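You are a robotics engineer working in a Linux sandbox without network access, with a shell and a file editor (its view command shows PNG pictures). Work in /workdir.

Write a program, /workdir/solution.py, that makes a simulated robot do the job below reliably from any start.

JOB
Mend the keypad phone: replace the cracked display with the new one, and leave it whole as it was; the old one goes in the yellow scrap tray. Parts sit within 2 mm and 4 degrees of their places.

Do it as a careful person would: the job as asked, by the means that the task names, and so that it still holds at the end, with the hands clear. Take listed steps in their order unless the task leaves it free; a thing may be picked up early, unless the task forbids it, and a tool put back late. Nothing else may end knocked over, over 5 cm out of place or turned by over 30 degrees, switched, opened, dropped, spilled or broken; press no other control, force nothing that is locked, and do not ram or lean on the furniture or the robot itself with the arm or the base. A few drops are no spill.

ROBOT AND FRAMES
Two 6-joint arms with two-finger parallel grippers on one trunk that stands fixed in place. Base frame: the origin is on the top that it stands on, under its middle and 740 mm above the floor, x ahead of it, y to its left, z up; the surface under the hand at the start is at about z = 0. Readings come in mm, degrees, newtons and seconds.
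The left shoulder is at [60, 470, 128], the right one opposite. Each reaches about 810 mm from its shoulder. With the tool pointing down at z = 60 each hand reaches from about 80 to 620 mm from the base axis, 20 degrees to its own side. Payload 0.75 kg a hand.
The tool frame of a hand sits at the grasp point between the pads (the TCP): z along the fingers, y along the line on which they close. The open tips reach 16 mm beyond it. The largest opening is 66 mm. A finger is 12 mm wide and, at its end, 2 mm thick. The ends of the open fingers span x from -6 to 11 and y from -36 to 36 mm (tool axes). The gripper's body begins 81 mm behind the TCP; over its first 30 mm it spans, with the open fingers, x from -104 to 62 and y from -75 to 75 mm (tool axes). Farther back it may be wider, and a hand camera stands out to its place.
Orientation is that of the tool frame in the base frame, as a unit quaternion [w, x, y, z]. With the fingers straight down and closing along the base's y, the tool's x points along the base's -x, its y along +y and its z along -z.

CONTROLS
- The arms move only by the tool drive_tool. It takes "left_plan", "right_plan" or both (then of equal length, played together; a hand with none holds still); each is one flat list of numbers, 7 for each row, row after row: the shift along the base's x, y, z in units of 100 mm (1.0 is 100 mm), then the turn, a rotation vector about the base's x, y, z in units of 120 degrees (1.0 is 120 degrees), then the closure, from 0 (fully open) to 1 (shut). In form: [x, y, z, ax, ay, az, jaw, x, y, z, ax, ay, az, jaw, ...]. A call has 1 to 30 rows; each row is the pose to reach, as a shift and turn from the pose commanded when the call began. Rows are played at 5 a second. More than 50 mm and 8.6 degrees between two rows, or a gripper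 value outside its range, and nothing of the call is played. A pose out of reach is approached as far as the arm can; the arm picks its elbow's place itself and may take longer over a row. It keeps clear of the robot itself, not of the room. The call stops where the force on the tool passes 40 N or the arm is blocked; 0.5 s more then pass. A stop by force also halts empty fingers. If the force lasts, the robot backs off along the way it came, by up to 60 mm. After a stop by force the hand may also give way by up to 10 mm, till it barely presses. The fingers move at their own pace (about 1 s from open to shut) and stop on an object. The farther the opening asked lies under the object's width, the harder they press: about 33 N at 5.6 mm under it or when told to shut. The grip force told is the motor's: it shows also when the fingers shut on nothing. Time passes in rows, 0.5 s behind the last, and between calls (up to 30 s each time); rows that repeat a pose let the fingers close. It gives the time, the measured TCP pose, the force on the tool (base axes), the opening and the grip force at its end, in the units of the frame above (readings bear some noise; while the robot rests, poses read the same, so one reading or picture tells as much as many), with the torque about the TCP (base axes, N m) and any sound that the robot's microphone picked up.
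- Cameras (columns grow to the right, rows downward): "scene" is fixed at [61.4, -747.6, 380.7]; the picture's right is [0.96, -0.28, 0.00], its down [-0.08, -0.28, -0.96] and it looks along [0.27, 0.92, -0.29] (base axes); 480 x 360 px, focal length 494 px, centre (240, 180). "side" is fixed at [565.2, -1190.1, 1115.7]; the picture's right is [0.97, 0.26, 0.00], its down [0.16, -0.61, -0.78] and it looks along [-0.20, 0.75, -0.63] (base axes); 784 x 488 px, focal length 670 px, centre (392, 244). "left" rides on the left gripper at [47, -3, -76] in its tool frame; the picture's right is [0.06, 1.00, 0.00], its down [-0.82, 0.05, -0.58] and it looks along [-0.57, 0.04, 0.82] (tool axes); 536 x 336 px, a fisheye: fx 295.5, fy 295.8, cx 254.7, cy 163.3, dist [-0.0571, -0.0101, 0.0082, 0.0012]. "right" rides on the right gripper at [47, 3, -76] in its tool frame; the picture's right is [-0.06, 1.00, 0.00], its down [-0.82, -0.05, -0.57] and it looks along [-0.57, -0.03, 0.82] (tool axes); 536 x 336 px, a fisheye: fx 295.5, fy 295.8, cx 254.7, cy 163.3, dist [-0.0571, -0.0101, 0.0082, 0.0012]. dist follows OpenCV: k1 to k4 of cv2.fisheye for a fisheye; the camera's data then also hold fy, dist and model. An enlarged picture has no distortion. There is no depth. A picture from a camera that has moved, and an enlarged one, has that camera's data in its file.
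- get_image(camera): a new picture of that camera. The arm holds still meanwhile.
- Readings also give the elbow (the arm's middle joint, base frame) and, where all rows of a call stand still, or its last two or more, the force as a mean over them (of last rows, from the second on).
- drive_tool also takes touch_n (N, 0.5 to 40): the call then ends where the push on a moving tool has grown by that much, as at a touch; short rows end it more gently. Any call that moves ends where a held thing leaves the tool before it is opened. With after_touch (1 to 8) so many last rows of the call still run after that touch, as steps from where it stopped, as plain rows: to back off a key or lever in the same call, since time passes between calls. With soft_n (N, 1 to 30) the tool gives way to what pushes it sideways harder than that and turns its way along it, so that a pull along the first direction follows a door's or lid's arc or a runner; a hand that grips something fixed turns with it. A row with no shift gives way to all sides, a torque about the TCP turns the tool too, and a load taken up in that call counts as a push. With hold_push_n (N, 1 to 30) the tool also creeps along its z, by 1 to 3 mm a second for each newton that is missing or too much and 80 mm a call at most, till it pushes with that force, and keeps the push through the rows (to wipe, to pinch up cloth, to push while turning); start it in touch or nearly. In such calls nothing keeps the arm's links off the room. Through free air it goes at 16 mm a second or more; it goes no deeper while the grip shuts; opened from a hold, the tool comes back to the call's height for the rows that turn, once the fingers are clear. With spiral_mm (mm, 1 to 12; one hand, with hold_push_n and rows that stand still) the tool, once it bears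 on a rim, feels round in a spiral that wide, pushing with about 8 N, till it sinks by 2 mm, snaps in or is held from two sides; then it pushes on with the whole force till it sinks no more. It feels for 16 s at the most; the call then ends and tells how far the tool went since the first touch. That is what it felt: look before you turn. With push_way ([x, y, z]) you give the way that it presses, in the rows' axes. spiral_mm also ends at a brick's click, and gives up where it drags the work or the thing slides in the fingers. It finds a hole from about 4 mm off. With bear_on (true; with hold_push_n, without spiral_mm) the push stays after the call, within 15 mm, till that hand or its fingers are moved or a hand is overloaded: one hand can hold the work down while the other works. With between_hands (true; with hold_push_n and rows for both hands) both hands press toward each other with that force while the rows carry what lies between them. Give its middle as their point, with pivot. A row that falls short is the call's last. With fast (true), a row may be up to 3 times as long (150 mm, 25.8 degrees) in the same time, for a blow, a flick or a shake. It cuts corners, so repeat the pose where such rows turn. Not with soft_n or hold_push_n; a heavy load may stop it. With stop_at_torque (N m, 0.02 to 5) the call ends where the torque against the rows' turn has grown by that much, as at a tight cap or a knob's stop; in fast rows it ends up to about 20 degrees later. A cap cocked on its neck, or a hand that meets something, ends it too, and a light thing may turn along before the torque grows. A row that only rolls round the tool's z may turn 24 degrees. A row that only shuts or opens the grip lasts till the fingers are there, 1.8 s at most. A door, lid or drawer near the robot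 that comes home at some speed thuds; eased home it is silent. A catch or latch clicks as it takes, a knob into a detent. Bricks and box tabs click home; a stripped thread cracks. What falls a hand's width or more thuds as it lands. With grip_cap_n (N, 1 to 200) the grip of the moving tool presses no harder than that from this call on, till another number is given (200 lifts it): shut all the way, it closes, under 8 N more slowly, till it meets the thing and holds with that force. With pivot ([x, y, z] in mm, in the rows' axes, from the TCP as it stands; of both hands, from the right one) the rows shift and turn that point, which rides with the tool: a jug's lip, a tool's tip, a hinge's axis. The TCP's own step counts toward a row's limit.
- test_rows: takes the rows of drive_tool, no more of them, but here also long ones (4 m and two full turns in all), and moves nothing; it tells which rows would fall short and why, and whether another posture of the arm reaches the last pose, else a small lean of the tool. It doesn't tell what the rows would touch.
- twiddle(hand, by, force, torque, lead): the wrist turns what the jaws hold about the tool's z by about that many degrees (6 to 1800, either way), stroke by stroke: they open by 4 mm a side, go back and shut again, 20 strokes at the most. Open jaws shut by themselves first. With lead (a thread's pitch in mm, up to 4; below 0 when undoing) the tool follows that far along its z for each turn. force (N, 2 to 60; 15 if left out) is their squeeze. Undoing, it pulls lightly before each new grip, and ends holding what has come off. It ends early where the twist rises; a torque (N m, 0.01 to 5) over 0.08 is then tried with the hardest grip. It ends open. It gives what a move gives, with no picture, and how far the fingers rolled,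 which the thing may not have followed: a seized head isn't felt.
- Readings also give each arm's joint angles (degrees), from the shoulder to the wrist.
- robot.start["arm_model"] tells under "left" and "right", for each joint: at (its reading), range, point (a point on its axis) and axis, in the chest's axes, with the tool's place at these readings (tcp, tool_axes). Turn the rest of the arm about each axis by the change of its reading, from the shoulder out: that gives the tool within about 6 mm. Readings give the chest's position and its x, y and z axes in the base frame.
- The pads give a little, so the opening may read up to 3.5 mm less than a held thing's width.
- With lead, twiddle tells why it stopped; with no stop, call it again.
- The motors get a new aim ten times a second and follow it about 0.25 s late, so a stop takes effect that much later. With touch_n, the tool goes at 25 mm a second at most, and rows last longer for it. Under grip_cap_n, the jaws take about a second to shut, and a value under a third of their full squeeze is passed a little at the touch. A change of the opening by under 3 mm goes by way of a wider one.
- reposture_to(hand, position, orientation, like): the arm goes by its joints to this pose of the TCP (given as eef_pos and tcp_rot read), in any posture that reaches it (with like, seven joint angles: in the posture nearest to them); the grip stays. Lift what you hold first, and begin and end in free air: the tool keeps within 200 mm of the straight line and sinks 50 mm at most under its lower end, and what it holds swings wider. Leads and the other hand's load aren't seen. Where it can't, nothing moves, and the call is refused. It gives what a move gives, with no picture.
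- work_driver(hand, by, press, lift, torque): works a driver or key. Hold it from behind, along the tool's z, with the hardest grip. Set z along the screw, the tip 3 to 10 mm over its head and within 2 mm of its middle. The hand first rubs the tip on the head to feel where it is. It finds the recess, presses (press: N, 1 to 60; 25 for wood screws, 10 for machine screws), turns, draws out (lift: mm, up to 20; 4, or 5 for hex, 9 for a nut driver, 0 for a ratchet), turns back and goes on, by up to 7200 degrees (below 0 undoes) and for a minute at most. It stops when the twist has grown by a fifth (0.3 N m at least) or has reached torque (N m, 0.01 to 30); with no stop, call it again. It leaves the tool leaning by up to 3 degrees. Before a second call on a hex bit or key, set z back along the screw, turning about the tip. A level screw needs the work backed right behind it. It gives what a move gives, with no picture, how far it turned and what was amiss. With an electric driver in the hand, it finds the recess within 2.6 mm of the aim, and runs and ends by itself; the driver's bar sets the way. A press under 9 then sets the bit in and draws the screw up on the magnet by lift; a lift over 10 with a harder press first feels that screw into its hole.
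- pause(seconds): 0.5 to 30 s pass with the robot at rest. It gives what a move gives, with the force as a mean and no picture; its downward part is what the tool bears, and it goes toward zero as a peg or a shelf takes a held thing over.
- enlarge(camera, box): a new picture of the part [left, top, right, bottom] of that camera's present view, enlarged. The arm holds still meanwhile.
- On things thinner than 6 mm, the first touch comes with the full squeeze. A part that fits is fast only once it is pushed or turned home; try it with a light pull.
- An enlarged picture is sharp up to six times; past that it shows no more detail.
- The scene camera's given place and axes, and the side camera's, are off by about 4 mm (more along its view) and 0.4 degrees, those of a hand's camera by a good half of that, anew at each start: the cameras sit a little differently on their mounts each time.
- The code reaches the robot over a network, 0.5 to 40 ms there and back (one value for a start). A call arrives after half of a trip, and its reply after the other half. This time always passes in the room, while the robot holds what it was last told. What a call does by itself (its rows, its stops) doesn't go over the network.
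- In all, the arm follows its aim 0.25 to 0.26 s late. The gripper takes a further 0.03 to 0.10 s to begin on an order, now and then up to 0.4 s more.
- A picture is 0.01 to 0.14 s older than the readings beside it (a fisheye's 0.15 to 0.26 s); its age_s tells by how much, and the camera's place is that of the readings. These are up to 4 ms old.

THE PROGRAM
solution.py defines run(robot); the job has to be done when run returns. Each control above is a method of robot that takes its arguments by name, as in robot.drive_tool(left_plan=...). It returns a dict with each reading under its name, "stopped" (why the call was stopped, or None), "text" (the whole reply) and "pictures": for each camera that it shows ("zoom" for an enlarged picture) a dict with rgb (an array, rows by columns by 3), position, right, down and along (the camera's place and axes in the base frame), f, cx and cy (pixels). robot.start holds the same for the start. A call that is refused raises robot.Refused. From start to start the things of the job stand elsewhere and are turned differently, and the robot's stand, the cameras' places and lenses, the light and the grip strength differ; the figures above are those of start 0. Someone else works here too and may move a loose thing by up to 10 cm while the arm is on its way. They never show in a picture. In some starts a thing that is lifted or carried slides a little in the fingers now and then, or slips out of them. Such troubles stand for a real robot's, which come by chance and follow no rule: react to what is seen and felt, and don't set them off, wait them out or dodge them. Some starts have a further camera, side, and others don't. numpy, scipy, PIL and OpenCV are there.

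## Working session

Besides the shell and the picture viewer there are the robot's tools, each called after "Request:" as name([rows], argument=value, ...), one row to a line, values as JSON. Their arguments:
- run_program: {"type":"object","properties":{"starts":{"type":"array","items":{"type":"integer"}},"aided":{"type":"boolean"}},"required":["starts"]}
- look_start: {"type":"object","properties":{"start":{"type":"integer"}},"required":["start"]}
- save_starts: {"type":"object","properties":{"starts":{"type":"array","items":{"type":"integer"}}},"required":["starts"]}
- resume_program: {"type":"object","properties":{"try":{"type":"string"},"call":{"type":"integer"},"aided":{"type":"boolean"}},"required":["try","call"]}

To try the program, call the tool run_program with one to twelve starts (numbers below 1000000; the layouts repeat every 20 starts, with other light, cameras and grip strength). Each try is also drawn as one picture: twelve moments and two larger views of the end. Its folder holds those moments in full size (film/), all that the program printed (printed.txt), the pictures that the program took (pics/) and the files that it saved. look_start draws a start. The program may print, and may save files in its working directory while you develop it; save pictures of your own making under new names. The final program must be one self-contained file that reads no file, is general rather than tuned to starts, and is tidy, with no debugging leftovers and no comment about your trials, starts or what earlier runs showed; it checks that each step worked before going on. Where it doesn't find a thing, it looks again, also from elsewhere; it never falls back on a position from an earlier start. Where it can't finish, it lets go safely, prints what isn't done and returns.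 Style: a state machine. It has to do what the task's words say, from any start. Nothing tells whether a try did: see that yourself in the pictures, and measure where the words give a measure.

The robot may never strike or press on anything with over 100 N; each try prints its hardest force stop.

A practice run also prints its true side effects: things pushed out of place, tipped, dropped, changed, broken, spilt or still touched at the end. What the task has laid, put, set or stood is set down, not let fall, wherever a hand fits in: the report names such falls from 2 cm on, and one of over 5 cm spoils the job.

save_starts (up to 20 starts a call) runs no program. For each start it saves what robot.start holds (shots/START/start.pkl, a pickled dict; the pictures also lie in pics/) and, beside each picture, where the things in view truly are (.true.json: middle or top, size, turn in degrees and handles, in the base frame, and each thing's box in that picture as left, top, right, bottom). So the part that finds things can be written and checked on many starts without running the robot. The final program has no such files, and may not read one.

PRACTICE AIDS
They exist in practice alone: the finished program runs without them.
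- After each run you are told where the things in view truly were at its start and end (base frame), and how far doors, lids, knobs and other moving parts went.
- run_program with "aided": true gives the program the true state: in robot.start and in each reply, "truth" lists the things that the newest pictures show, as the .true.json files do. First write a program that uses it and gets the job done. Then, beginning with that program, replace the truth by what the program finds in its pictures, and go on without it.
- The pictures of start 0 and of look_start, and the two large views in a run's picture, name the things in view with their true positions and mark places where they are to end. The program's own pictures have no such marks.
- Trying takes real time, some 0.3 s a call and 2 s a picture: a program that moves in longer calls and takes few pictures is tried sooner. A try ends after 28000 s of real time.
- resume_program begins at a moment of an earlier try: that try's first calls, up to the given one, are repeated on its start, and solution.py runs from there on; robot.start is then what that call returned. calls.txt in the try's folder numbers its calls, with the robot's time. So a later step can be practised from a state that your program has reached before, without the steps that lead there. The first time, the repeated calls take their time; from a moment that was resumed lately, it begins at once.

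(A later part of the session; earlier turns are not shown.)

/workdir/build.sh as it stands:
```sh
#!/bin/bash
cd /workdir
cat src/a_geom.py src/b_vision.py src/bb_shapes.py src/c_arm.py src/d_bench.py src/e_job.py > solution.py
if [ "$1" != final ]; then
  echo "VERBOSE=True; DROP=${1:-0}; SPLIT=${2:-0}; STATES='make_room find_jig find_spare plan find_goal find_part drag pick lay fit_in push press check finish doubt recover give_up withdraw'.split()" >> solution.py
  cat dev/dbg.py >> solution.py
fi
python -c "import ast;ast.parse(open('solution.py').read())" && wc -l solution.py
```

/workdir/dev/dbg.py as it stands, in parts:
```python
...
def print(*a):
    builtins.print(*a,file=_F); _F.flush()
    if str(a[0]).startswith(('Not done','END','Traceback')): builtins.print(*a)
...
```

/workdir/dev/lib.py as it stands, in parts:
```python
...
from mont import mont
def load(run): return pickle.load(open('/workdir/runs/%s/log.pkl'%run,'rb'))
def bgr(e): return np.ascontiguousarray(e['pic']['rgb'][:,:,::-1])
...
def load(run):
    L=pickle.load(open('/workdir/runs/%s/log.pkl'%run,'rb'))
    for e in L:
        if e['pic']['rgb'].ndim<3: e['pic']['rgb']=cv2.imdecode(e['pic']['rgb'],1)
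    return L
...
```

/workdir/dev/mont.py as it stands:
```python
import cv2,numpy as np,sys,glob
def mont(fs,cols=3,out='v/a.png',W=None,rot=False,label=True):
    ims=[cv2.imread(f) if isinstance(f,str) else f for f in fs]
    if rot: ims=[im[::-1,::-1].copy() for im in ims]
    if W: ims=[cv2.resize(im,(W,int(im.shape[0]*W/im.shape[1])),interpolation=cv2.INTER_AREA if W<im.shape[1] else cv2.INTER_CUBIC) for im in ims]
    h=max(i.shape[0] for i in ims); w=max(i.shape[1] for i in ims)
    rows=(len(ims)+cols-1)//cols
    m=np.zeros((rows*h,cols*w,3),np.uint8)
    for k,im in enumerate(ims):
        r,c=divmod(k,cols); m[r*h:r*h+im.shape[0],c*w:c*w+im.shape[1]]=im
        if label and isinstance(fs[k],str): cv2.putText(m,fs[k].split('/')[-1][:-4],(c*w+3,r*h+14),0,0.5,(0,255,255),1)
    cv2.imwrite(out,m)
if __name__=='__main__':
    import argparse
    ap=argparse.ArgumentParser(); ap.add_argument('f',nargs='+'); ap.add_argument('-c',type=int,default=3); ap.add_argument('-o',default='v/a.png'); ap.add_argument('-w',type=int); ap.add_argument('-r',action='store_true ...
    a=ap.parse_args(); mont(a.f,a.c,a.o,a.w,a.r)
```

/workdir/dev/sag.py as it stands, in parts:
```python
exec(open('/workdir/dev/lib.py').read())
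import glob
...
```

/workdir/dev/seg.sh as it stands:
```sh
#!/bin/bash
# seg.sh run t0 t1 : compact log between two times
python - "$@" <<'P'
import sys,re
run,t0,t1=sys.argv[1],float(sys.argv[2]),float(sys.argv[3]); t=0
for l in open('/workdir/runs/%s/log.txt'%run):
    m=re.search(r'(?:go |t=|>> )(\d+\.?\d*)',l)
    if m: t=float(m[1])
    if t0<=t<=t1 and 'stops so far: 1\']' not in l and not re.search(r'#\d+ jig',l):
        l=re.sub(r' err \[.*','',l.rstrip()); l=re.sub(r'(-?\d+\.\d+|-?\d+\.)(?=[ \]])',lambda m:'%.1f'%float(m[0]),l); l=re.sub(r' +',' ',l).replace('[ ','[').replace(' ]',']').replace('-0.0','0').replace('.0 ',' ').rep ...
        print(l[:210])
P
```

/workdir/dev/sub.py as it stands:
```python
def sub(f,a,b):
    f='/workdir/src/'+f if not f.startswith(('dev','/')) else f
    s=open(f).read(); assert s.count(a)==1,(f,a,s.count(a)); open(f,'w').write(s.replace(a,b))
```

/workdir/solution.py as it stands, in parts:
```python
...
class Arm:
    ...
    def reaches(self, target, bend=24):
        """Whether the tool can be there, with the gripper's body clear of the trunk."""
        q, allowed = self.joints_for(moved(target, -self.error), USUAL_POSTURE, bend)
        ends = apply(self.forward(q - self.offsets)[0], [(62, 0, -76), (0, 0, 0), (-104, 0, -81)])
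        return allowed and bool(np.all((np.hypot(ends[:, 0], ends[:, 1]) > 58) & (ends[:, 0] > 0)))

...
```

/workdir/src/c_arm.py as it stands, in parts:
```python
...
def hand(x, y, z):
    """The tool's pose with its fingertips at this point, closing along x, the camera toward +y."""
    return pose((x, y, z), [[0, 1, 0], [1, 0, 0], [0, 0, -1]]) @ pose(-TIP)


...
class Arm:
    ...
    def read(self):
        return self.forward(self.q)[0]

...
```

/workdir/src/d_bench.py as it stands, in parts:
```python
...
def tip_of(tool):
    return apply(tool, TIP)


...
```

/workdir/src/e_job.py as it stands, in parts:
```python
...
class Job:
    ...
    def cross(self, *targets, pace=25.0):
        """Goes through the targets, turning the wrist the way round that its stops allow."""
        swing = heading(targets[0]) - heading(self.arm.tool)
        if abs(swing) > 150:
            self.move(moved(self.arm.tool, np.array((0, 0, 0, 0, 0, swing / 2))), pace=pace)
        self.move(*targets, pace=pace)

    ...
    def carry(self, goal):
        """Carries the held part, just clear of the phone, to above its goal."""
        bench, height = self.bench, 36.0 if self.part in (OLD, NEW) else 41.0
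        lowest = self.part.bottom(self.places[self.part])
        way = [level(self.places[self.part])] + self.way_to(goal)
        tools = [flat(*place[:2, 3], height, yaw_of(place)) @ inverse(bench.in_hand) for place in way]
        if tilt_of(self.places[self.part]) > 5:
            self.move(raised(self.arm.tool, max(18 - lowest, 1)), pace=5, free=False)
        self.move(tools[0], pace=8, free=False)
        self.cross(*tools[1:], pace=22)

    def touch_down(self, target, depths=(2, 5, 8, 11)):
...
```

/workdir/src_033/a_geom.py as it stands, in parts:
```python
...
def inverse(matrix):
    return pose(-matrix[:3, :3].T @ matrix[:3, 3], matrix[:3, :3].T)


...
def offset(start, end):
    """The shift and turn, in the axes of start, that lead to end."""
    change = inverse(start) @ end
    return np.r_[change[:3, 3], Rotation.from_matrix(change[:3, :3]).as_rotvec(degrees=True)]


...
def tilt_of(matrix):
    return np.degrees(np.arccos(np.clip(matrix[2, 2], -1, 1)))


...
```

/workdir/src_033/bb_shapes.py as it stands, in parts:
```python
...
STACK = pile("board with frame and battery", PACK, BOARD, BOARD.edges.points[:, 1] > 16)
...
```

```bash
cd /workdir && dev/seg.sh 034_start8 386 475 | grep -v '\* n\|n0 ' | cut -c1-190 | head -48; echo; dev/seg.sh 034_start0 412 462 | grep -v '\* n\|n0 '| cut -c1-190; echo;  dev/seg.sh 034_start0 560 580 | grep -v '\* n\|n0 '| cut -c1-190
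```

```text
 go 386.6 [-45 135 190] miss [-0.2 1 0.1 0.2 0 0.2] F [2.5 -3.1 0.9] w 65.9
 go 389.5 [45 135 190] miss [-0.7 -0.3 0.8 -0.2 0.1 -0.1] F [-4.3 3.5 -1.7] w 65.9
FIND_PART frame with battery aside t=390
 go 394.7 [-66.8 -0.1 58] miss [1.1 -1.1 0.2 0 0 -0.2] F [-1.3 5.7 -0.2] w 65.9
 #55 frame wit n148 s1 at [-53 0 16.7 -13.4 -13.1 89.5]
 whole frame wit True
 T: new display [0, 26, 24] y0 t0; circuit board [-65, 1, 16] y90 t15; block battery [-53, 0, 22] y90 t15; battery frame [-54, 0, 20] y90 t15; battery cover [-105, 69, 7] y90 t0; scrap tray 
PICK frame with battery aside t=395
 go 399.1 [-70.5 -0.1 58] miss [-0.6 -0.2 -0.2 -0.3 0.6 0.1] F [1 -5.4 -0.5] w 49.7
 go 401.3 [-70.5 -0.1 26.3] miss [0 -0.7 -0.2 -0.1 -0.1 0.2] F [0.4 -0.2 1.8] w 49.7
 #56 frame wit n150 s1 at [-52.2 -0.2 16.5 -12.8 -12.5 89.7]
 go 405 [-66.3 -0.3 14.7] miss [-0.7 -0.3 -0.7 0.1 -0.2 -0.2] F [-0.1 -1 1.6] w 49.7
 go 410.1 [-66.5 0.8 28] miss [0.2 -0.4 -1.2 0.1 0 0.1] F [-0.6 -0.2 -2.3] w 39.2
 #57 frame wit n147 s0.9 at [-51.7 0.7 29.3 -12.6 -12.5 89.9]
 whole frame wit True
 T: new display [0, 26, 24] y0 t0; circuit board [-65, 2, 16] y90 t15; block battery [-52, 1, 35] y90 t15; battery frame [-53, 1, 33] y90 t15; battery cover [-105, 69, 7] y90 t0; scrap tray 
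LAY frame with battery aside t=410
 go 411.4 [-66.2 0.4 27.8] miss [0.4 -2 3.2 -0.3 -0.1 0.2] F [-1.1 1.9 -0.9] w 39.2
 go 414.8 [-66.3 0.4 42.7] miss [0.8 -0.4 -0.5 0 0 -0.3] F [-1.8 4.9 -0.1] w 39.2
Setback: a place is out of the arm's reach
RECOVER frame with battery aside t=415
 go 416.4 [-65.5 0.1 38.2] miss [0.7 1.2 -2.1 0.5 -0.1 -0.1] F [-0.4 1.6 0.3] w 38.9
 go 417.7 [-65.5 0.1 34.2] miss [0.5 0.1 1.6 0.1 -0.1 -0.1] F [-0.8 -1.3 -0.1] w 38.9
 go 419.5 [-65.5 0.2 30.2] miss [0.5 -0.1 -1.6 0.3 0 0] F [-0.2 1.7 0.6] w 38.9
 go 420.9 [-65.4 0.2 26.2] miss [0 -1 1.2 -0.2 0 0] F [1.1 -2.3 -0.4] w 38.9
 go 422.6 [-65.4 0.2 22.2] miss [-0.1 -1.1 2.7 -0.4 -0.5 -0.1] F [0.4 0.4 4.6] w 38.9
 go 424.4 [-65.3 0.3 18.2] miss [-0.2 -1.4 3.3 -0.6 -0.6 -0.2] F [-1.3 -0.1 3.8] w 38.9
 go 426.1 [-65.3 0.3 14.2] miss [0.3 -1.7 4 -0.4 -0.5 -0.2] F [-2 2.4 4.3] w 38.9
 go 428.1 [-65.3 0.3 10.2] miss [0.7 -2 6.1 -0.7 -0.5 -0.1] F [-1.7 3 8.8] w 38.9
 go 430.1 [-65.2 0.4 6.2] miss [0.7 -2.1 10.2 -0.8 -0.4 -0.1] F [-0.8 -0.2 15.7] w 38.9
 go 435.6 [-64.4 -1.5 58] miss [0.3 -0.1 0 0.1 -0.2 -0.1] F [0.6 -0.7 -1.8] w 46.8
PLAN frame with battery aside t=436
FIND_GOAL frame with battery aside t=436
 go 441.5 [-45 135 190] miss [-1 0.4 -0.4 -0.2 0.2 0.1] F [2.4 -3.1 0] w 65.9
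 go 444.6 [45 135 190] miss [0.7 -0.2 0.4 -0.3 -0.1 0] F [-3.2 3.1 -1.5] w 65.9
FIND_PART frame with battery aside t=445
 go 452.2 [-93.9 0.1 100] miss [1.5 -0.9 0.9 -0.4 -0.1 -0.3] F [-2.1 4.5 -0.9] w 65.9
 #60 battery n122 s1 at [-49.5 -3.4 18.1 -12 -12 90.4]
 #60 battery n122 s1 at [-49.5 -3.4 18.2 -11.9 -11.9 90.4]
 #60 battery n122 s1 at [-49.5 -3.4 18.1 -12 -12 90.4]
 #60 battery n122 s1 at [-49.5 -3.4 18.2 -11.9 -11.9 90.4]
 #60 battery n122 s1 at [-49.5 -3.4 18.2 -11.9 -11.9 90.4]
 #60 battery n122 s1 at [-49.5 -3.4 18.2 -11.9 -11.9 90.4]
 #60 battery n122 s1 at [-49.5 -3.4 18.1 -11.9 -12 90.4]
 go 462.9 [-57.5 -3.6 58] miss [1 -0.1 0.1 0 -0.3 -0.1] F [-1.2 4.1 -0.2] w 65.9
 #61 battery n122 s1 at [-49.5 -3.8 17.6 -12 -12.1 90.5]
 go 464.8 [-65.1 -4.1 58] miss [-0.5 0.4 -0.7 0.1 -0.1 -0.1] F [0.6 -4.2 -0.6] w 65.9
 #62 frame wit n154 s1 at [-50.9 -3.6 15.9 -12 -12.3 90.5]

FIND_PART board with frame and battery home t=412
 go 416.1 [73.9 18.7 58] miss [0.1 -0.8 -0.5 0.1 0.1 -0.2] F [-3.1 4.8 -1] w 65.8
 #57 board wit n283 s0.9 at [106 19.1 -1.1 -0.4 -1 89.9]
 whole board wit True
 T: new display [0, 26, 24] y0 t0; circuit board [106, 18, 3] y90 t0; block battery [126, 18, 5] y90 t0; battery frame [123, 18, 3] y90 t0; battery cover [-105, 68, 7] y90 t0; scrap tray [10
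PICK board with frame and battery home t=416
 go 420.4 [118 19.1 58] miss [-0.2 -1.4 0.2 0 -0.1 0] F [-3.9 5.3 -0.3] w 54.8
 go 422.8 [118 19.1 9.6] miss [1 0.3 -2.1 0.1 -0.1 0] F [1.4 -1.9 1] w 54.8
 #58 board wit n178 s0.9 at [105.3 19.1 -1.4 -0.1 -1.2 89.9]
 go 425.3 [117.3 19.1 -3.6] miss [0.9 1.3 2.9 0 -0.1 0.2] F [0.5 0 8.8] w 55.4
 go 427 [117.3 19.1 -6.6] miss [0.8 1.3 5.9 0.1 -0.1 0] F [-3.5 5.5 6.2] w 55.0
 go 432.1 [119.8 18.5 13.4] miss [0.1 -0.2 -2.3 0 0 0.1] F [1.1 -1.4 -2.1] w 39.8
 #59 board wit n177 s0.9 at [106.2 18.3 10.4 -0.7 -0.6 90.2]
 whole board wit True
 T: new display [0, 26, 24] y0 t0; circuit board [107, 17, 15] y90 t1; block battery [127, 17, 17] y90 t1; battery frame [124, 17, 15] y90 t1; battery cover [-105, 68, 7] y90 t0; scrap tray 
FIT_IN board with frame and battery home t=432
 go 434.8 [119.9 18.2 41.5] miss [0.3 0 -0.6 0 0 -0.1] F [-4.4 5.1 -0.6] w 39.8
 go 441.2 [-0.1 -13.7 41.5] miss [0.5 0 -1.2 0.1 -0.4 0] F [-1.8 5.6 -0.2] w 39.4
 go 442.7 [-0.1 -13.7 36] miss [0.2 -0.2 0.8 -0.3 0.1 -0.1] F [1.3 -1.3 1.6] w 39.4
 #60 board wit n141 s0.7 at [0.3 -0.3 35.2 -0.6 -0.2 -0.2]
 whole board wit False
Setback: the board with frame and battery came apart
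RECOVER board with frame and battery home t=443
 go 444.9 [0.2 -13.9 45.1] miss [0.5 -0.1 -2.9 0.1 -0.1 0] F [0.1 -1 -3.3] w 39.4
 #61 board wit n143 s0.6 at [1.4 1 44.2 2.3 0 -0.3]
LAY board with frame and battery aside t=445
 go 447.8 [0.6 -12.8 39.6] miss [0 0.7 -1.2 0.1 0 0.1] F [2.4 -5.6 0.9] w 39.4
 go 455.1 [120 49.4 39.6] miss [0.1 -0.5 -0.1 0 0.2 0.1] F [3.4 -6.1 -0.5] w 39.4
 #62 board wit n140 s0.7 at [106.5 48.7 37.7 -1.9 -2.2 90.2]
 go 457.6 [118.7 50.1 13.3] miss [0.2 -0.4 1.5 -0.1 -0.3 -0.1] F [1 -0.7 1.6] w 39.4
 go 459.9 [118.7 50.1 -0.7] miss [-1.6 0.9 0.6 0.2 0.1 0.1] F [-3.3 3.1 3.8] w 39.4
 go 461.4 [118.7 50.1 -3.7] miss [2.2 -0.9 3.9 -0.5 -0.3 -0.1] F [-1.1 0.3 5.4] w 39.4

 go 562.1 [34.2 -3.2 58] miss [0.9 1.1 -0.6 0 -0.1 0.2] F [-2 5.6 -1.1] w 65.5
 #75 circuit b n194 s0.8 at [66.8 -3.6 11 10.9 10.3 88]
 #75 circuit b n195 s0.8 at [66.8 -3.6 11 10.9 10.3 88]
 T: new display [0, 26, 24] y0 t0; circuit board [67, -4, 15] y88 t14; battery cover [-105, 68, 7] y90 t0; scrap tray [105, 215, 12] y0 t0
PLAN frame with battery aside t=562
FIND_GOAL circuit board home t=562
FIND_PART circuit board home t=567
 go 568.4 [34.8 -2.8 58] miss [0.6 0.6 -0.1 0 0.1 0.1] F [-2.1 4.6 -0.6] w 65.5
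 #76 circuit b n200 s0.8 at [66.7 -3.6 11 10.9 10.3 88]
 #76 circuit b n200 s0.8 at [66.7 -3.6 11 10.9 10.3 88]
 T: new display [0, 26, 24] y0 t0; circuit board [67, -4, 15] y88 t14; battery cover [-105, 68, 7] y90 t0; scrap tray [105, 215, 12] y0 t0
PICK circuit board home t=568
 T: new display [0, 26, 24] y0 t0; circuit board [67, -4, 15] y88 t14; battery cover [-105, 68, 7] y90 t0; scrap tray [105, 215, 12] y0 t0
Setback: a place is out of the arm's reach
RECOVER circuit board home t=574
PLAN circuit board home t=574
FIND_GOAL circuit board home t=574
FIND_PART circuit board home t=576
 go 577 [34.8 -2.8 58] miss [0.3 -0.4 -0.6 -0.1 -0.2 0.1] F [0.5 -1.6 0.1] w 65.5
 #77 circuit b n196 s0.8 at [66.7 -3.6 11.1 10.9 10.3 88]
 #77 circuit b n197 s0.8 at [66.7 -3.6 11.1 10.9 10.3 88]
 T: new display [0, 26, 24] y0 t0; circuit board [67, -4, 15] y88 t14; battery cover [-105, 68, 7] y90 t0; scrap tray [105, 215, 12] y0 t0
PICK circuit board home t=577
 T: new display [0, 26, 24] y0 t0; circuit board [67, -4, 15] y88 t14; battery cover [-105, 68, 7] y90 t0; scrap tray [105, 215, 12] y0 t0
Setback: a place is out of the arm's reach
```

```bash
cd /workdir && cat > /tmp/r.py <<'E'
exec(open('dev/lib.py').read())
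import glob
rows=[]
for d in sorted(glob.glob('runs/02[5-9]_*')+glob.glob('runs/03*')):
    try: L=pickle.load(open(d+'/log.pkl','rb'))
    except Exception: continue
    for i,e in enumerate(L[:-1]):
        if e['state']=='pick' and e['held']==STACK.name and e['truth']:
            before=L[i-1]['places'].get(STACK.name)
            if before[2,3]>4 or tilt_of(before)>3: continue
            n=L[i+1]
            if n['held']!=STACK.name: ih=None
            else: ih=n['in_hand']
            f=[f for f in e['fits'] if f['name']==STACK.name]; f=max(f,key=lambda f:f['found'])
            ih=e['mount']@f['seen']; g=inverse(ih)
            o=offset(hand(*tip_of(g)),g)
            T={t['name']:t for t in L[i-1]['truth']}
            dx=T['battery frame']['centre'][1]-T['circuit board']['centre'][1]; da=T['battery frame']['yaw']-T['circuit board']['yaw']
            rows.append((tip_of(g)[2],'%s z%.2f y%.0f roll%.1f pitch%.1f w%.1f>%.1f s%.2f dx%d da%d'%(d[5:].replace('_start','/'),tip_of(g)[2],tip_of(g)[1],o[3],o[4],e['w'],n['w'],f['share'],dx,da)))
for r in sorted(rows): print(r[1])
E
python /tmp/r.py | paste - - | column -t -s$'\t'
```

```text
bash: column: command not found
```

```bash
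cd /workdir && python /tmp/r.py | paste - -
```

```text
025/27 z0.03 y-14 roll-0.3 pitch-0.7 w40.0>40.0 s0.70 dx0 da0	033/13 z0.04 y-12 roll0.3 pitch0.2 w39.8>39.8 s0.91 dx2 da1
025/34 z0.09 y-13 roll0.0 pitch-0.3 w39.8>39.8 s0.72 dx1 da0	034/8 z0.10 y-14 roll-0.3 pitch0.3 w40.0>65.9 s0.84 dx2 da1
031/16 z0.12 y-13 roll0.4 pitch0.8 w39.8>66.1 s0.94 dx0 da0	029/48 z0.13 y-13 roll0.4 pitch0.8 w39.8>39.4 s0.90 dx0 da0
031/11 z0.14 y-12 roll0.4 pitch0.8 w39.8>66.1 s0.94 dx0 da0	028/3 z0.16 y-14 roll0.1 pitch0.5 w39.6>39.6 s0.80 dx0 da0
031/15 z0.18 y-12 roll0.6 pitch0.9 w40.0>66.0 s0.91 dx0 da0	027/39 z0.18 y-13 roll0.4 pitch0.8 w39.7>39.7 s0.70 dx0 da0
029/0 z0.18 y-12 roll0.3 pitch0.9 w39.8>39.8 s0.91 dx0 da1	031/12 z0.22 y-13 roll0.1 pitch1.1 w39.8>65.9 s0.93 dx0 da0
027/50 z0.23 y-13 roll0.7 pitch0.5 w40.0>40.0 s0.79 dx0 da0	029/1 z0.26 y-13 roll0.3 pitch0.7 w39.9>39.9 s0.93 dx0 da0
027/41 z0.26 y-13 roll0.4 pitch0.5 w39.6>39.6 s0.73 dx0 da0	030/2 z0.26 y-12 roll0.2 pitch1.1 w39.6>39.6 s0.93 dx1 da-1
025/31 z0.27 y-12 roll0.5 pitch0.0 w39.7>39.7 s0.76 dx0 da0	030/4 z0.28 y-14 roll0.3 pitch0.6 w39.6>39.6 s0.95 dx0 da0
034/15 z0.29 y-13 roll0.3 pitch0.6 w40.0>40.0 s0.90 dx0 da0	027/45 z0.30 y-13 roll0.2 pitch0.8 w39.7>39.7 s0.78 dx0 da0
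030/6 z0.30 y-13 roll0.4 pitch0.8 w39.7>65.9 s0.92 dx0 da0	028/48 z0.31 y-12 roll0.9 pitch0.6 w39.8>39.4 s0.68 dx0 da0
027/22 z0.32 y-12 roll0.9 pitch0.9 w39.8>39.8 s0.71 dx0 da0	027/52 z0.33 y-14 roll0.3 pitch0.8 w39.8>39.8 s0.86 dx0 da0
030/10 z0.34 y-12 roll0.1 pitch0.8 w39.8>39.8 s0.96 dx0 da0	027/57 z0.35 y-13 roll0.5 pitch0.8 w40.0>40.0 s0.91 dx0 da0
028/8 z0.35 y-13 roll0.8 pitch0.9 w40.0>40.0 s0.70 dx0 da-1	026/35 z0.36 y-13 roll0.5 pitch0.3 w39.8>39.8 s0.88 dx0 da0
027/44 z0.38 y-13 roll0.2 pitch0.7 w39.7>39.7 s0.87 dx0 da0	033/19 z0.38 y-13 roll0.9 pitch0.7 w39.8>39.8 s0.97 dx0 da0
025/39 z0.38 y-12 roll0.4 pitch-0.2 w39.7>39.7 s0.80 dx0 da0	030/9 z0.39 y-13 roll0.3 pitch0.6 w39.8>39.8 s0.92 dx0 da0
025/37 z0.40 y-12 roll0.2 pitch0.2 w39.8>39.8 s0.83 dx0 da0	025/35 z0.40 y-17 roll0.3 pitch0.1 w39.8>39.8 s0.85 dx0 da0
034/16 z0.40 y-11 roll0.9 pitch0.9 w39.8>65.8 s0.94 dx0 da0	031/13 z0.42 y-13 roll0.6 pitch0.6 w39.7>65.5 s0.90 dx0 da0
025/22 z0.43 y-13 roll0.3 pitch-0.1 w39.8>39.8 s0.80 dx0 da0	034/18 z0.45 y-11 roll0.2 pitch0.9 w40.0>40.0 s0.87 dx0 da1
028/7 z0.45 y-12 roll0.1 pitch0.7 w39.8>39.4 s0.84 dx0 da0	025/46 z0.46 y-31 roll0.1 pitch0.1 w39.8>39.8 s0.88 dx1 da0
025/23 z0.50 y-12 roll0.4 pitch-0.3 w39.6>39.6 s0.84 dx0 da0	029/7 z0.51 y-13 roll0.2 pitch0.6 w39.8>39.8 s0.93 dx0 da0
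034/0 z0.52 y-14 roll0.5 pitch0.2 w39.8>39.4 s0.92 dx0 da0	034/3 z0.53 y-14 roll0.7 pitch0.0 w39.6>66.0 s0.95 dx0 da0
034/8 z0.54 y-13 roll0.7 pitch1.0 w39.6>65.9 s0.91 dx0 da-1	034/3 z0.57 y-13 roll0.8 pitch-0.9 w39.8>65.7 s0.94 dx0 da0
027/54 z0.57 y-13 roll0.4 pitch0.6 w39.8>39.8 s0.85 dx0 da0	034/1 z0.57 y-13 roll0.8 pitch0.5 w39.9>65.7 s0.93 dx0 da0
033/22 z0.60 y-12 roll0.8 pitch0.8 w39.8>39.8 s0.91 dx0 da0	033/13 z0.62 y-13 roll1.1 pitch0.7 w39.7>66.0 s0.93 dx0 da0
033/12 z0.63 y-14 roll0.8 pitch0.2 w39.7>39.7 s0.92 dx0 da0	033/14 z0.64 y-12 roll0.5 pitch0.6 w40.0>40.0 s0.90 dx0 da1
028/0 z0.74 y-15 roll-0.1 pitch0.4 w39.8>39.8 s0.78 dx0 da0	034/7 z0.79 y-13 roll0.8 pitch0.3 w39.8>65.9 s0.92 dx0 da0
033/13 z0.90 y-12 roll0.7 pitch1.0 w39.5>66.0 s0.68 dx0 da0	025/54 z1.44 y-13 roll1.5 pitch1.0 w39.7>39.7 s0.63 dx0 da1
```

```bash
cd /workdir && cat > /tmp/e.py <<'E'
exec(open('dev/sub.py').read())
sub('e_job.py','''        self.cross(*tools[1:], pace=22)
''','''        self.cross(*[tool for tool in tools[1:-1] if self.arm.reaches(tool, 14)], tools[-1], pace=22)
''')
E
python /tmp/e.py && cp -r src src_035 && ./build.sh final && awk 'length>120{print FILENAME": "FNR": "length}' solution.py; python -m pyflakes solution.py 2>&1 | head; python - <<'E'
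import ast,re
s=open('/workdir/solution.py').read(); t=ast.parse(s)
names=[n.name for n in ast.walk(t) if isinstance(n,(ast.FunctionDef,ast.ClassDef))]+[x.id for n in t.body if isinstance(n,ast.Assign) for x in ast.walk(n.targets[0]) if isinstance(x,ast.Name)]
print([n for n in names if len(re.findall(r'\b%s\b'%n,s))<2])
E
```

```text
1534 solution.py
python3.13: No module named pyflakes
['__add__']
```

Request:
run_program(starts=[101,122,143,164,185,206,227,248,269,290])

```text
start 101: the program ran to its end; ended at 370 s after 205 calls; force stops 0; side effects: none; picture: runs/035_start101/film.png
truly, at the start (base frame, mm): new display middle [233.0, 170.0, 14.0], turned -90.0 degrees; front shell middle [263.0, -20.0, 24.0], turned -90.0 degrees; battery cover middle [263.0, -20.0, 29.0], turned -90.0 degrees; yellow scrap tray top [368.0, 195.0, 4.0], turned 90.0 degrees; scrap tray middle [368.0, 195.0, 12.0], turned -90.0 degrees; leaflet middle [572.0, -69.0, 133.0], turned -84.0 degrees; wide camera middle [335.0, -435.0, 15.0], turned -90.0 degrees; loudspeaker middle [279.0, -435.0, 15.0], turned -90.0 degrees; card reader middle [391.0, -435.0, 15.0], turned -90.0 degrees; headphone socket middle [223.0, -435.0, 16.0], turned -90.0 degrees
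truly, at the end (base frame, mm): new display middle [263.0, 6.0, 24.0], turned -90.0 degrees; front shell middle [263.0, -20.0, 24.0], turned -90.0 degrees; battery cover middle [263.0, -20.0, 29.0], turned -90.0 degrees; cracked display middle [368.0, 195.0, 6.0], turned -90.0 degrees; yellow scrap tray top [368.0, 195.0, 4.0], turned 90.0 degrees; scrap tray middle [368.0, 195.0, 12.0], turned -90.0 degrees; wide camera middle [335.0, -435.0, 15.0], turned -90.0 degrees; loudspeaker middle [279.0, -435.0, 15.0], turned -90.0 degrees; card reader middle [391.0, -435.0, 15.0], turned -90.0 degrees; headphone socket middle [223.0, -435.0, 16.0], turned -90.0 degrees; zoom camera middle [335.0, -493.0, 15.0], turned -90.0 degrees; vibration motor middle [279.0, -493.0, 15.0], turned -90.0 degrees; camera bezel middle [391.0, -493.0, 15.0], turned -90.0 degrees; small parts board middle [316.0, -493.0, 7.0], turned -90.0 degrees; earpiece middle [223.0, -493.0, 15.0], turned -90.0 degrees; chip shield middle [335.0, -551.0, 15.0], turned -90.0 degrees

start 122: the program ran to its end; ended at 384 s after 206 calls; force stops 0; side effects: none; picture: runs/035_start122/film.png
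truly, at the start (base frame, mm): new display middle [283.0, 270.0, 14.0], turned -90.0 degrees; front shell middle [313.0, 80.0, 24.0], turned -90.0 degrees; battery cover middle [313.0, 80.0, 29.0], turned -90.0 degrees; yellow scrap tray top [418.0, 295.0, 4.0], turned 90.0 degrees; scrap tray middle [418.0, 295.0, 12.0], turned -90.0 degrees; leaflet middle [608.0, 137.0, 133.0], turned -84.0 degrees; headphone socket middle [273.0, -335.0, 16.0], turned -90.0 degrees; loudspeaker middle [329.0, -335.0, 15.0], turned -90.0 degrees; wide camera middle [385.0, -335.0, 15.0], turned -90.0 degrees; card reader middle [441.0, -335.0, 15.0], turned -90.0 degrees; earpiece middle [273.0, -393.0, 15.0], turned -90.0 degrees; vibration motor middle [329.0, -393.0, 15.0], turned -90.0 degrees; zoom camera middle [385.0, -393.0, 15.0], turned -90.0 degrees; small parts board middle [366.0, -393.0, 7.0], turned -90.0 degrees
truly, at the end (base frame, mm): new display middle [313.0, 106.0, 24.0], turned -90.0 degrees; front shell middle [313.0, 80.0, 24.0], turned -90.0 degrees; battery cover middle [313.0, 80.0, 29.0], turned -90.0 degrees; cracked display middle [419.0, 294.0, 6.0], turned -90.0 degrees; yellow scrap tray top [418.0, 295.0, 4.0], turned 90.0 degrees; scrap tray middle [418.0, 295.0, 12.0], turned -90.0 degrees; loudspeaker middle [329.0, -335.0, 15.0], turned -90.0 degrees; headphone socket middle [273.0, -335.0, 16.0], turned -90.0 degrees; vibration motor middle [329.0, -393.0, 15.0], turned -90.0 degrees; wide camera middle [385.0, -335.0, 15.0], turned -90.0 degrees; leaflet middle [608.0, 137.0, 133.0], turned -84.0 degrees; earpiece middle [273.0, -393.0, 15.0], turned -90.0 degrees; zoom camera middle [385.0, -393.0, 15.0], turned -90.0 degrees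; small parts board middle [366.0, -393.0, 7.0], turned -90.0 degrees; port board middle [329.0, -451.0, 15.0], turned -90.0 degrees; card reader middle [441.0, -335.0, 15.0], turned -90.0 degrees
Setback: the battery cover is no longer where it was

start 143: the program ran to its end; ended at 337 s after 191 calls; force stops 0; side effects: none; picture: runs/035_start143/film.png
truly, at the start (base frame, mm): new display middle [233.0, 270.0, 14.0], turned -90.0 degrees; front shell middle [263.0, 80.0, 24.0], turned -90.0 degrees; battery cover middle [263.0, 80.0, 29.0], turned -90.0 degrees; yellow scrap tray top [368.0, 295.0, 4.0], turned 90.0 degrees; speaker cover middle [403.0, -451.0, 9.0], turned -90.0 degrees; chip shield middle [335.0, -451.0, 15.0], turned -90.0 degrees; camera bezel middle [391.0, -393.0, 15.0], turned -90.0 degrees; zoom camera middle [335.0, -393.0, 15.0], turned -90.0 degrees; port board middle [279.0, -451.0, 15.0], turned -90.0 degrees; small parts board middle [316.0, -393.0, 7.0], turned -90.0 degrees; card reader middle [391.0, -335.0, 15.0], turned -90.0 degrees; vibration motor middle [279.0, -393.0, 15.0], turned -90.0 degrees; wide camera middle [335.0, -335.0, 15.0], turned -90.0 degrees; selfie camera middle [223.0, -451.0, 15.0], turned -90.0 degrees; loudspeaker middle [279.0, -335.0, 15.0], turned -90.0 degrees; earpiece middle [223.0, -393.0, 15.0], turned -90.0 degrees
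truly, at the end (base frame, mm): new display middle [263.0, 106.0, 24.0], turned -90.0 degrees; front shell middle [263.0, 80.0, 24.0], turned -90.0 degrees; battery cover middle [263.0, 80.0, 29.0], turned -90.0 degrees; cracked display middle [369.0, 294.0, 6.0], turned -90.0 degrees; yellow scrap tray top [368.0, 295.0, 4.0], turned 90.0 degrees; scrap tray middle [368.0, 295.0, 12.0], turned -90.0 degrees; wide camera middle [335.0, -335.0, 15.0], turned -90.0 degrees; loudspeaker middle [279.0, -335.0, 15.0], turned -90.0 degrees; zoom camera middle [335.0, -393.0, 15.0], turned -90.0 degrees; card reader middle [391.0, -335.0, 15.0], turned -90.0 degrees; vibration motor middle [279.0, -393.0, 15.0], turned -90.0 degrees; camera bezel middle [391.0, -393.0, 15.0], turned -90.0 degrees; headphone socket middle [223.0, -335.0, 16.0], turned -90.0 degrees; small parts board middle [316.0, -393.0, 7.0], turned -90.0 degrees; earpiece middle [223.0, -393.0, 15.0], turned -90.0 degrees; chip shield middle [335.0, -451.0, 15.0], turned -90.0 degrees

start 164: the program ran to its end; ended at 337 s after 190 calls; force stops 0; side effects: none; picture: runs/035_start164/film.png
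truly, at the start (base frame, mm): new display middle [183.0, 220.0, 14.0], turned -90.0 degrees; front shell middle [213.0, 30.0, 24.0], turned -90.0 degrees; battery cover middle [213.0, 30.0, 29.0], turned -90.0 degrees; yellow scrap tray top [318.0, 245.0, 4.0], turned 90.0 degrees; leaflet middle [518.0, 71.0, 133.0], turned -89.0 degrees; scrap tray middle [318.0, 245.0, 12.0], turned -90.0 degrees; wide camera middle [285.0, -385.0, 15.0], turned -90.0 degrees; loudspeaker middle [229.0, -385.0, 15.0], turned -90.0 degrees; card reader middle [341.0, -385.0, 15.0], turned -90.0 degrees; headphone socket middle [173.0, -385.0, 16.0], turned -90.0 degrees
truly, at the end (base frame, mm): new display middle [213.0, 56.0, 24.0], turned -90.0 degrees; front shell middle [213.0, 30.0, 24.0], turned -90.0 degrees; battery cover middle [213.0, 30.0, 29.0], turned -90.0 degrees; cracked display middle [317.0, 244.0, 6.0], turned -90.0 degrees; yellow scrap tray top [318.0, 245.0, 4.0], turned 90.0 degrees; scrap tray middle [318.0, 245.0, 12.0], turned -90.0 degrees; card reader middle [341.0, -385.0, 15.0], turned -90.0 degrees; wide camera middle [285.0, -385.0, 15.0], turned -90.0 degrees; loudspeaker middle [229.0, -385.0, 15.0], turned -90.0 degrees; camera bezel middle [341.0, -443.0, 15.0], turned -90.0 degrees; zoom camera middle [285.0, -443.0, 15.0], turned -90.0 degrees; leaflet middle [518.0, 71.0, 133.0], turned -89.0 degrees; vibration motor middle [229.0, -443.0, 15.0], turned -90.0 degrees; small parts board middle [266.0, -443.0, 7.0], turned -90.0 degrees; headphone socket middle [173.0, -385.0, 16.0], turned -90.0 degrees; chip shield middle [285.0, -501.0, 15.0], turned -90.0 degrees

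start 185: the program ran to its end; ended at 358 s after 198 calls; force stops 0; side effects: none; picture: runs/035_start185/film.png
truly, at the start (base frame, mm): new display middle [233.0, 170.0, 14.0], turned -90.0 degrees; front shell middle [263.0, -20.0, 24.0], turned -90.0 degrees; battery cover middle [263.0, -20.0, 29.0], turned -90.0 degrees; yellow scrap tray top [368.0, 195.0, 4.0], turned 90.0 degrees; leaflet middle [581.0, 19.0, 133.0], turned -91.0 degrees; scrap tray middle [368.0, 195.0, 12.0], turned -90.0 degrees; wide camera middle [335.0, -435.0, 15.0], turned -90.0 degrees; card reader middle [391.0, -435.0, 15.0], turned -90.0 degrees; loudspeaker middle [279.0, -435.0, 15.0], turned -90.0 degrees; headphone socket middle [223.0, -435.0, 16.0], turned -90.0 degrees
truly, at the end (base frame, mm): new display middle [263.0, 6.0, 24.0], turned -90.0 degrees; front shell middle [263.0, -20.0, 24.0], turned -90.0 degrees; battery cover middle [263.0, -20.0, 29.0], turned -90.0 degrees; cracked display middle [369.0, 194.0, 6.0], turned -90.0 degrees; yellow scrap tray top [367.0, 195.0, 4.0], turned 90.0 degrees; scrap tray middle [367.0, 195.0, 12.0], turned -90.0 degrees; wide camera middle [335.0, -435.0, 15.0], turned -90.0 degrees; loudspeaker middle [279.0, -435.0, 15.0], turned -90.0 degrees; card reader middle [391.0, -435.0, 15.0], turned -90.0 degrees; headphone socket middle [223.0, -435.0, 16.0], turned -90.0 degrees; leaflet middle [581.0, 19.0, 133.0], turned -91.0 degrees; zoom camera middle [335.0, -493.0, 15.0], turned -90.0 degrees; vibration motor middle [279.0, -493.0, 15.0], turned -90.0 degrees; camera bezel middle [391.0, -493.0, 15.0], turned -90.0 degrees; small parts board middle [316.0, -493.0, 7.0], turned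 -90.0 degrees; earpiece middle [223.0, -493.0, 15.0], turned -90.0 degrees

start 206: the program ran to its end; ended at 366 s after 202 calls; force stops 0; side effects: none; picture: runs/035_start206/film.png
truly, at the start (base frame, mm): new display middle [233.0, 170.0, 14.0], turned -90.0 degrees; front shell middle [263.0, -20.0, 24.0], turned -90.0 degrees; battery cover middle [263.0, -20.0, 29.0], turned -90.0 degrees; yellow scrap tray top [368.0, 195.0, 4.0], turned 90.0 degrees; scrap tray middle [368.0, 195.0, 12.0], turned -90.0 degrees; leaflet middle [566.0, 39.0, 133.0], turned -85.0 degrees; wide camera middle [335.0, -435.0, 15.0], turned -90.0 degrees; card reader middle [391.0, -435.0, 15.0], turned -90.0 degrees; loudspeaker middle [279.0, -435.0, 15.0], turned -90.0 degrees; headphone socket middle [223.0, -435.0, 16.0], turned -90.0 degrees
truly, at the end (base frame, mm): new display middle [263.0, 6.0, 24.0], turned -90.0 degrees; front shell middle [263.0, -20.0, 24.0], turned -90.0 degrees; battery cover middle [263.0, -20.0, 29.0], turned -90.0 degrees; cracked display middle [368.0, 194.0, 6.0], turned -90.0 degrees; yellow scrap tray top [368.0, 195.0, 4.0], turned 90.0 degrees; scrap tray middle [368.0, 195.0, 12.0], turned -90.0 degrees; leaflet middle [566.0, 39.0, 133.0], turned -85.0 degrees; wide camera middle [335.0, -435.0, 15.0], turned -90.0 degrees; loudspeaker middle [279.0, -435.0, 15.0], turned -90.0 degrees; card reader middle [391.0, -435.0, 15.0], turned -90.0 degrees; headphone socket middle [223.0, -435.0, 16.0], turned -90.0 degrees; zoom camera middle [335.0, -493.0, 15.0], turned -90.0 degrees; vibration motor middle [279.0, -493.0, 15.0], turned -90.0 degrees; camera bezel middle [391.0, -493.0, 15.0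], turned -90.0 degrees; small parts board middle [316.0, -493.0, 7.0], turned -90.0 degrees; earpiece middle [223.0, -493.0, 15.0], turned -90.0 degrees

start 227: the program ran to its end; ended at 385 s after 218 calls; force stops 0; side effects: none; picture: runs/035_start227/film.png
truly, at the start (base frame, mm): new display middle [183.0, 221.0, 14.0], turned -85.0 degrees; front shell middle [213.0, 30.0, 24.0], turned -90.0 degrees; battery cover middle [213.0, 30.0, 29.0], turned -90.0 degrees; yellow scrap tray top [318.0, 245.0, 4.0], turned 90.0 degrees; leaflet middle [501.0, 59.0, 133.0], turned -89.0 degrees; scrap tray middle [318.0, 245.0, 12.0], turned -90.0 degrees; wide camera middle [285.0, -385.0, 15.0], turned -90.0 degrees; card reader middle [341.0, -385.0, 15.0], turned -90.0 degrees; loudspeaker middle [229.0, -385.0, 15.0], turned -90.0 degrees; headphone socket middle [173.0, -385.0, 16.0], turned -90.0 degrees
truly, at the end (base frame, mm): new display middle [213.0, 56.0, 24.0], turned -90.0 degrees; front shell middle [213.0, 30.0, 24.0], turned -90.0 degrees; battery cover middle [213.0, 30.0, 29.0], turned -90.0 degrees; cracked display middle [318.0, 243.0, 6.0], turned -90.0 degrees; yellow scrap tray top [318.0, 245.0, 4.0], turned 90.0 degrees; scrap tray middle [318.0, 245.0, 12.0], turned -90.0 degrees; card reader middle [341.0, -385.0, 15.0], turned -90.0 degrees; wide camera middle [285.0, -385.0, 15.0], turned -90.0 degrees; loudspeaker middle [229.0, -385.0, 15.0], turned -90.0 degrees; camera bezel middle [341.0, -443.0, 15.0], turned -90.0 degrees; leaflet middle [501.0, 59.0, 133.0], turned -89.0 degrees; zoom camera middle [285.0, -443.0, 15.0], turned -90.0 degrees; vibration motor middle [229.0, -443.0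, 15.0], turned -90.0 degrees; small parts board middle [266.0, -443.0, 7.0], turned -90.0 degrees; headphone socket middle [173.0, -385.0, 16.0], turned -90.0 degrees; chip shield middle [285.0, -501.0, 15.0], turned -90.0 degrees

start 248: the program ran to its end; ended at 411 s after 241 calls; force stops 0; side effects: none; picture: runs/035_start248/film.png
truly, at the start (base frame, mm): new display middle [283.0, 170.0, 14.0], turned -90.0 degrees; front shell middle [313.0, -20.0, 24.0], turned -90.0 degrees; battery cover middle [313.0, -20.0, 29.0], turned -90.0 degrees; yellow scrap tray top [418.0, 195.0, 4.0], turned 90.0 degrees; scrap tray middle [418.0, 195.0, 12.0], turned -90.0 degrees; leaflet middle [638.0, 88.0, 133.0], turned -91.0 degrees; loudspeaker middle [329.0, -435.0, 15.0], turned -90.0 degrees; headphone socket middle [273.0, -435.0, 16.0], turned -90.0 degrees; wide camera middle [385.0, -435.0, 15.0], turned -90.0 degrees; card reader middle [441.0, -435.0, 15.0], turned -90.0 degrees; vibration motor middle [329.0, -493.0, 15.0], turned -90.0 degrees; earpiece middle [273.0, -493.0, 15.0], turned -90.0 degrees; zoom camera middle [385.0, -493.0, 15.0], turned -90.0 degrees
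truly, at the end (base frame, mm): new display middle [313.0, 6.0, 24.0], turned -90.0 degrees; front shell middle [313.0, -20.0, 24.0], turned -90.0 degrees; battery cover middle [313.0, -20.0, 29.0], turned -90.0 degrees; cracked display middle [418.0, 195.0, 6.0], turned -90.0 degrees; yellow scrap tray top [418.0, 195.0, 4.0], turned 90.0 degrees; scrap tray middle [418.0, 195.0, 12.0], turned -90.0 degrees; leaflet middle [638.0, 88.0, 133.0], turned -91.0 degrees; loudspeaker middle [329.0, -435.0, 15.0], turned -90.0 degrees; headphone socket middle [273.0, -435.0, 16.0], turned -90.0 degrees; wide camera middle [385.0, -435.0, 15.0], turned -90.0 degrees; vibration motor middle [329.0, -493.0, 15.0], turned -90.0 degrees; card reader middle [441.0, -435.0, 15.0], turned -90.0 degrees; earpiece middle [273.0, -493.0, 15.0], turned -90.0 degrees; zoom camera middle [385.0, -493.0, 15.0], turned -90.0 degrees; small parts board middle [366.0, -493.0, 7.0], turned -90.0 degrees; camera bezel middle [441.0, -493.0, 15.0], turned -90.0 degrees

start 269: the program ran to its end; ended at 358 s after 203 calls; force stops 0; side effects: none; picture: runs/035_start269/film.png
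truly, at the start (base frame, mm): new display middle [231.0, 170.0, 14.0], turned -93.0 degrees; front shell middle [263.0, -20.0, 24.0], turned -90.0 degrees; battery cover middle [263.0, -20.0, 29.0], turned -90.0 degrees; yellow scrap tray top [368.0, 195.0, 4.0], turned 90.0 degrees; scrap tray middle [368.0, 195.0, 12.0], turned -90.0 degrees; leaflet middle [580.0, -116.0, 133.0], turned -95.0 degrees; wide camera middle [335.0, -435.0, 15.0], turned -90.0 degrees; card reader middle [391.0, -435.0, 15.0], turned -90.0 degrees; loudspeaker middle [279.0, -435.0, 15.0], turned -90.0 degrees; headphone socket middle [223.0, -435.0, 16.0], turned -90.0 degrees
truly, at the end (base frame, mm): new display middle [263.0, 6.0, 24.0], turned -90.0 degrees; front shell middle [263.0, -20.0, 24.0], turned -90.0 degrees; battery cover middle [263.0, -20.0, 29.0], turned -90.0 degrees; cracked display middle [368.0, 194.0, 6.0], turned -90.0 degrees; yellow scrap tray top [368.0, 195.0, 4.0], turned 90.0 degrees; scrap tray middle [368.0, 195.0, 12.0], turned -90.0 degrees; wide camera middle [335.0, -435.0, 15.0], turned -90.0 degrees; loudspeaker middle [279.0, -435.0, 15.0], turned -90.0 degrees; card reader middle [391.0, -435.0, 15.0], turned -90.0 degrees; headphone socket middle [223.0, -435.0, 16.0], turned -90.0 degrees; zoom camera middle [335.0, -493.0, 15.0], turned -90.0 degrees; vibration motor middle [279.0, -493.0, 15.0], turned -90.0 degrees; camera bezel middle [391.0, -493.0, 15.0], turned -90.0 degrees; small parts board middle [316.0, -493.0, 7.0], turned -90.0 degrees; earpiece middle [223.0, -493.0, 15.0], turned -90.0 degrees; chip shield middle [335.0, -551.0, 15.0], turned -90.0 degrees

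start 290: the program ran to its end; ended at 398 s after 225 calls; force stops 0; side effects: none; picture: runs/035_start290/film.png
truly, at the start (base frame, mm): new display middle [233.0, 170.0, 14.0], turned -90.0 degrees; front shell middle [263.0, -20.0, 24.0], turned -90.0 degrees; battery cover middle [263.0, -20.0, 29.0], turned -90.0 degrees; yellow scrap tray top [368.0, 195.0, 4.0], turned 90.0 degrees; scrap tray middle [368.0, 195.0, 12.0], turned -90.0 degrees; leaflet middle [550.0, -41.0, 133.0], turned -88.0 degrees
truly, at the end (base frame, mm): new display middle [263.0, 6.0, 24.0], turned -90.0 degrees; front shell middle [263.0, -20.0, 24.0], turned -90.0 degrees; battery cover middle [263.0, -20.0, 29.0], turned -90.0 degrees; cracked display middle [367.0, 194.0, 6.0], turned -90.0 degrees; yellow scrap tray top [368.0, 195.0, 4.0], turned 90.0 degrees; scrap tray middle [368.0, 195.0, 12.0], turned -90.0 degrees; wide camera middle [335.0, -435.0, 15.0], turned -90.0 degrees; loudspeaker middle [279.0, -435.0, 15.0], turned -90.0 degrees; card reader middle [391.0, -435.0, 15.0], turned -90.0 degrees; headphone socket middle [223.0, -435.0, 16.0], turned -90.0 degrees; zoom camera middle [335.0, -493.0, 15.0], turned -90.0 degrees; vibration motor middle [279.0, -493.0, 15.0], turned -90.0 degrees; camera bezel middle [391.0, -493.0, 15.0], turned -90.0 degrees; small parts board middle [316.0, -493.0, 7.0], turned -90.0 degrees; leaflet middle [550.0, -41.0, 133.0], turned -88.0 degrees; earpiece middle [223.0, -493.0, 15.0], turned -90.0 degrees
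Setback: the cracked display left the fingers
```

```bash
cd /workdir && ls && ls runs | tail -15 && for s in 122 290 101; do echo == $s; cat runs/035_start$s/printed.txt; done; wc -l solution.py
```

```text
build.sh
dev
fallback_024.py
pics
runs
shots
solution.py
src
src_020
src_021
src_023
src_027
src_028
src_029
src_031
src_033
src_035
start0
v
034_start16
034_start18
034_start3
034_start7
034_start8
035_start101
035_start122
035_start143
035_start164
035_start185
035_start206
035_start227
035_start248
035_start269
035_start290
== 122
Setback: the battery cover is no longer where it was
== 290
Setback: the cracked display left the fingers
== 101
1534 solution.py
```

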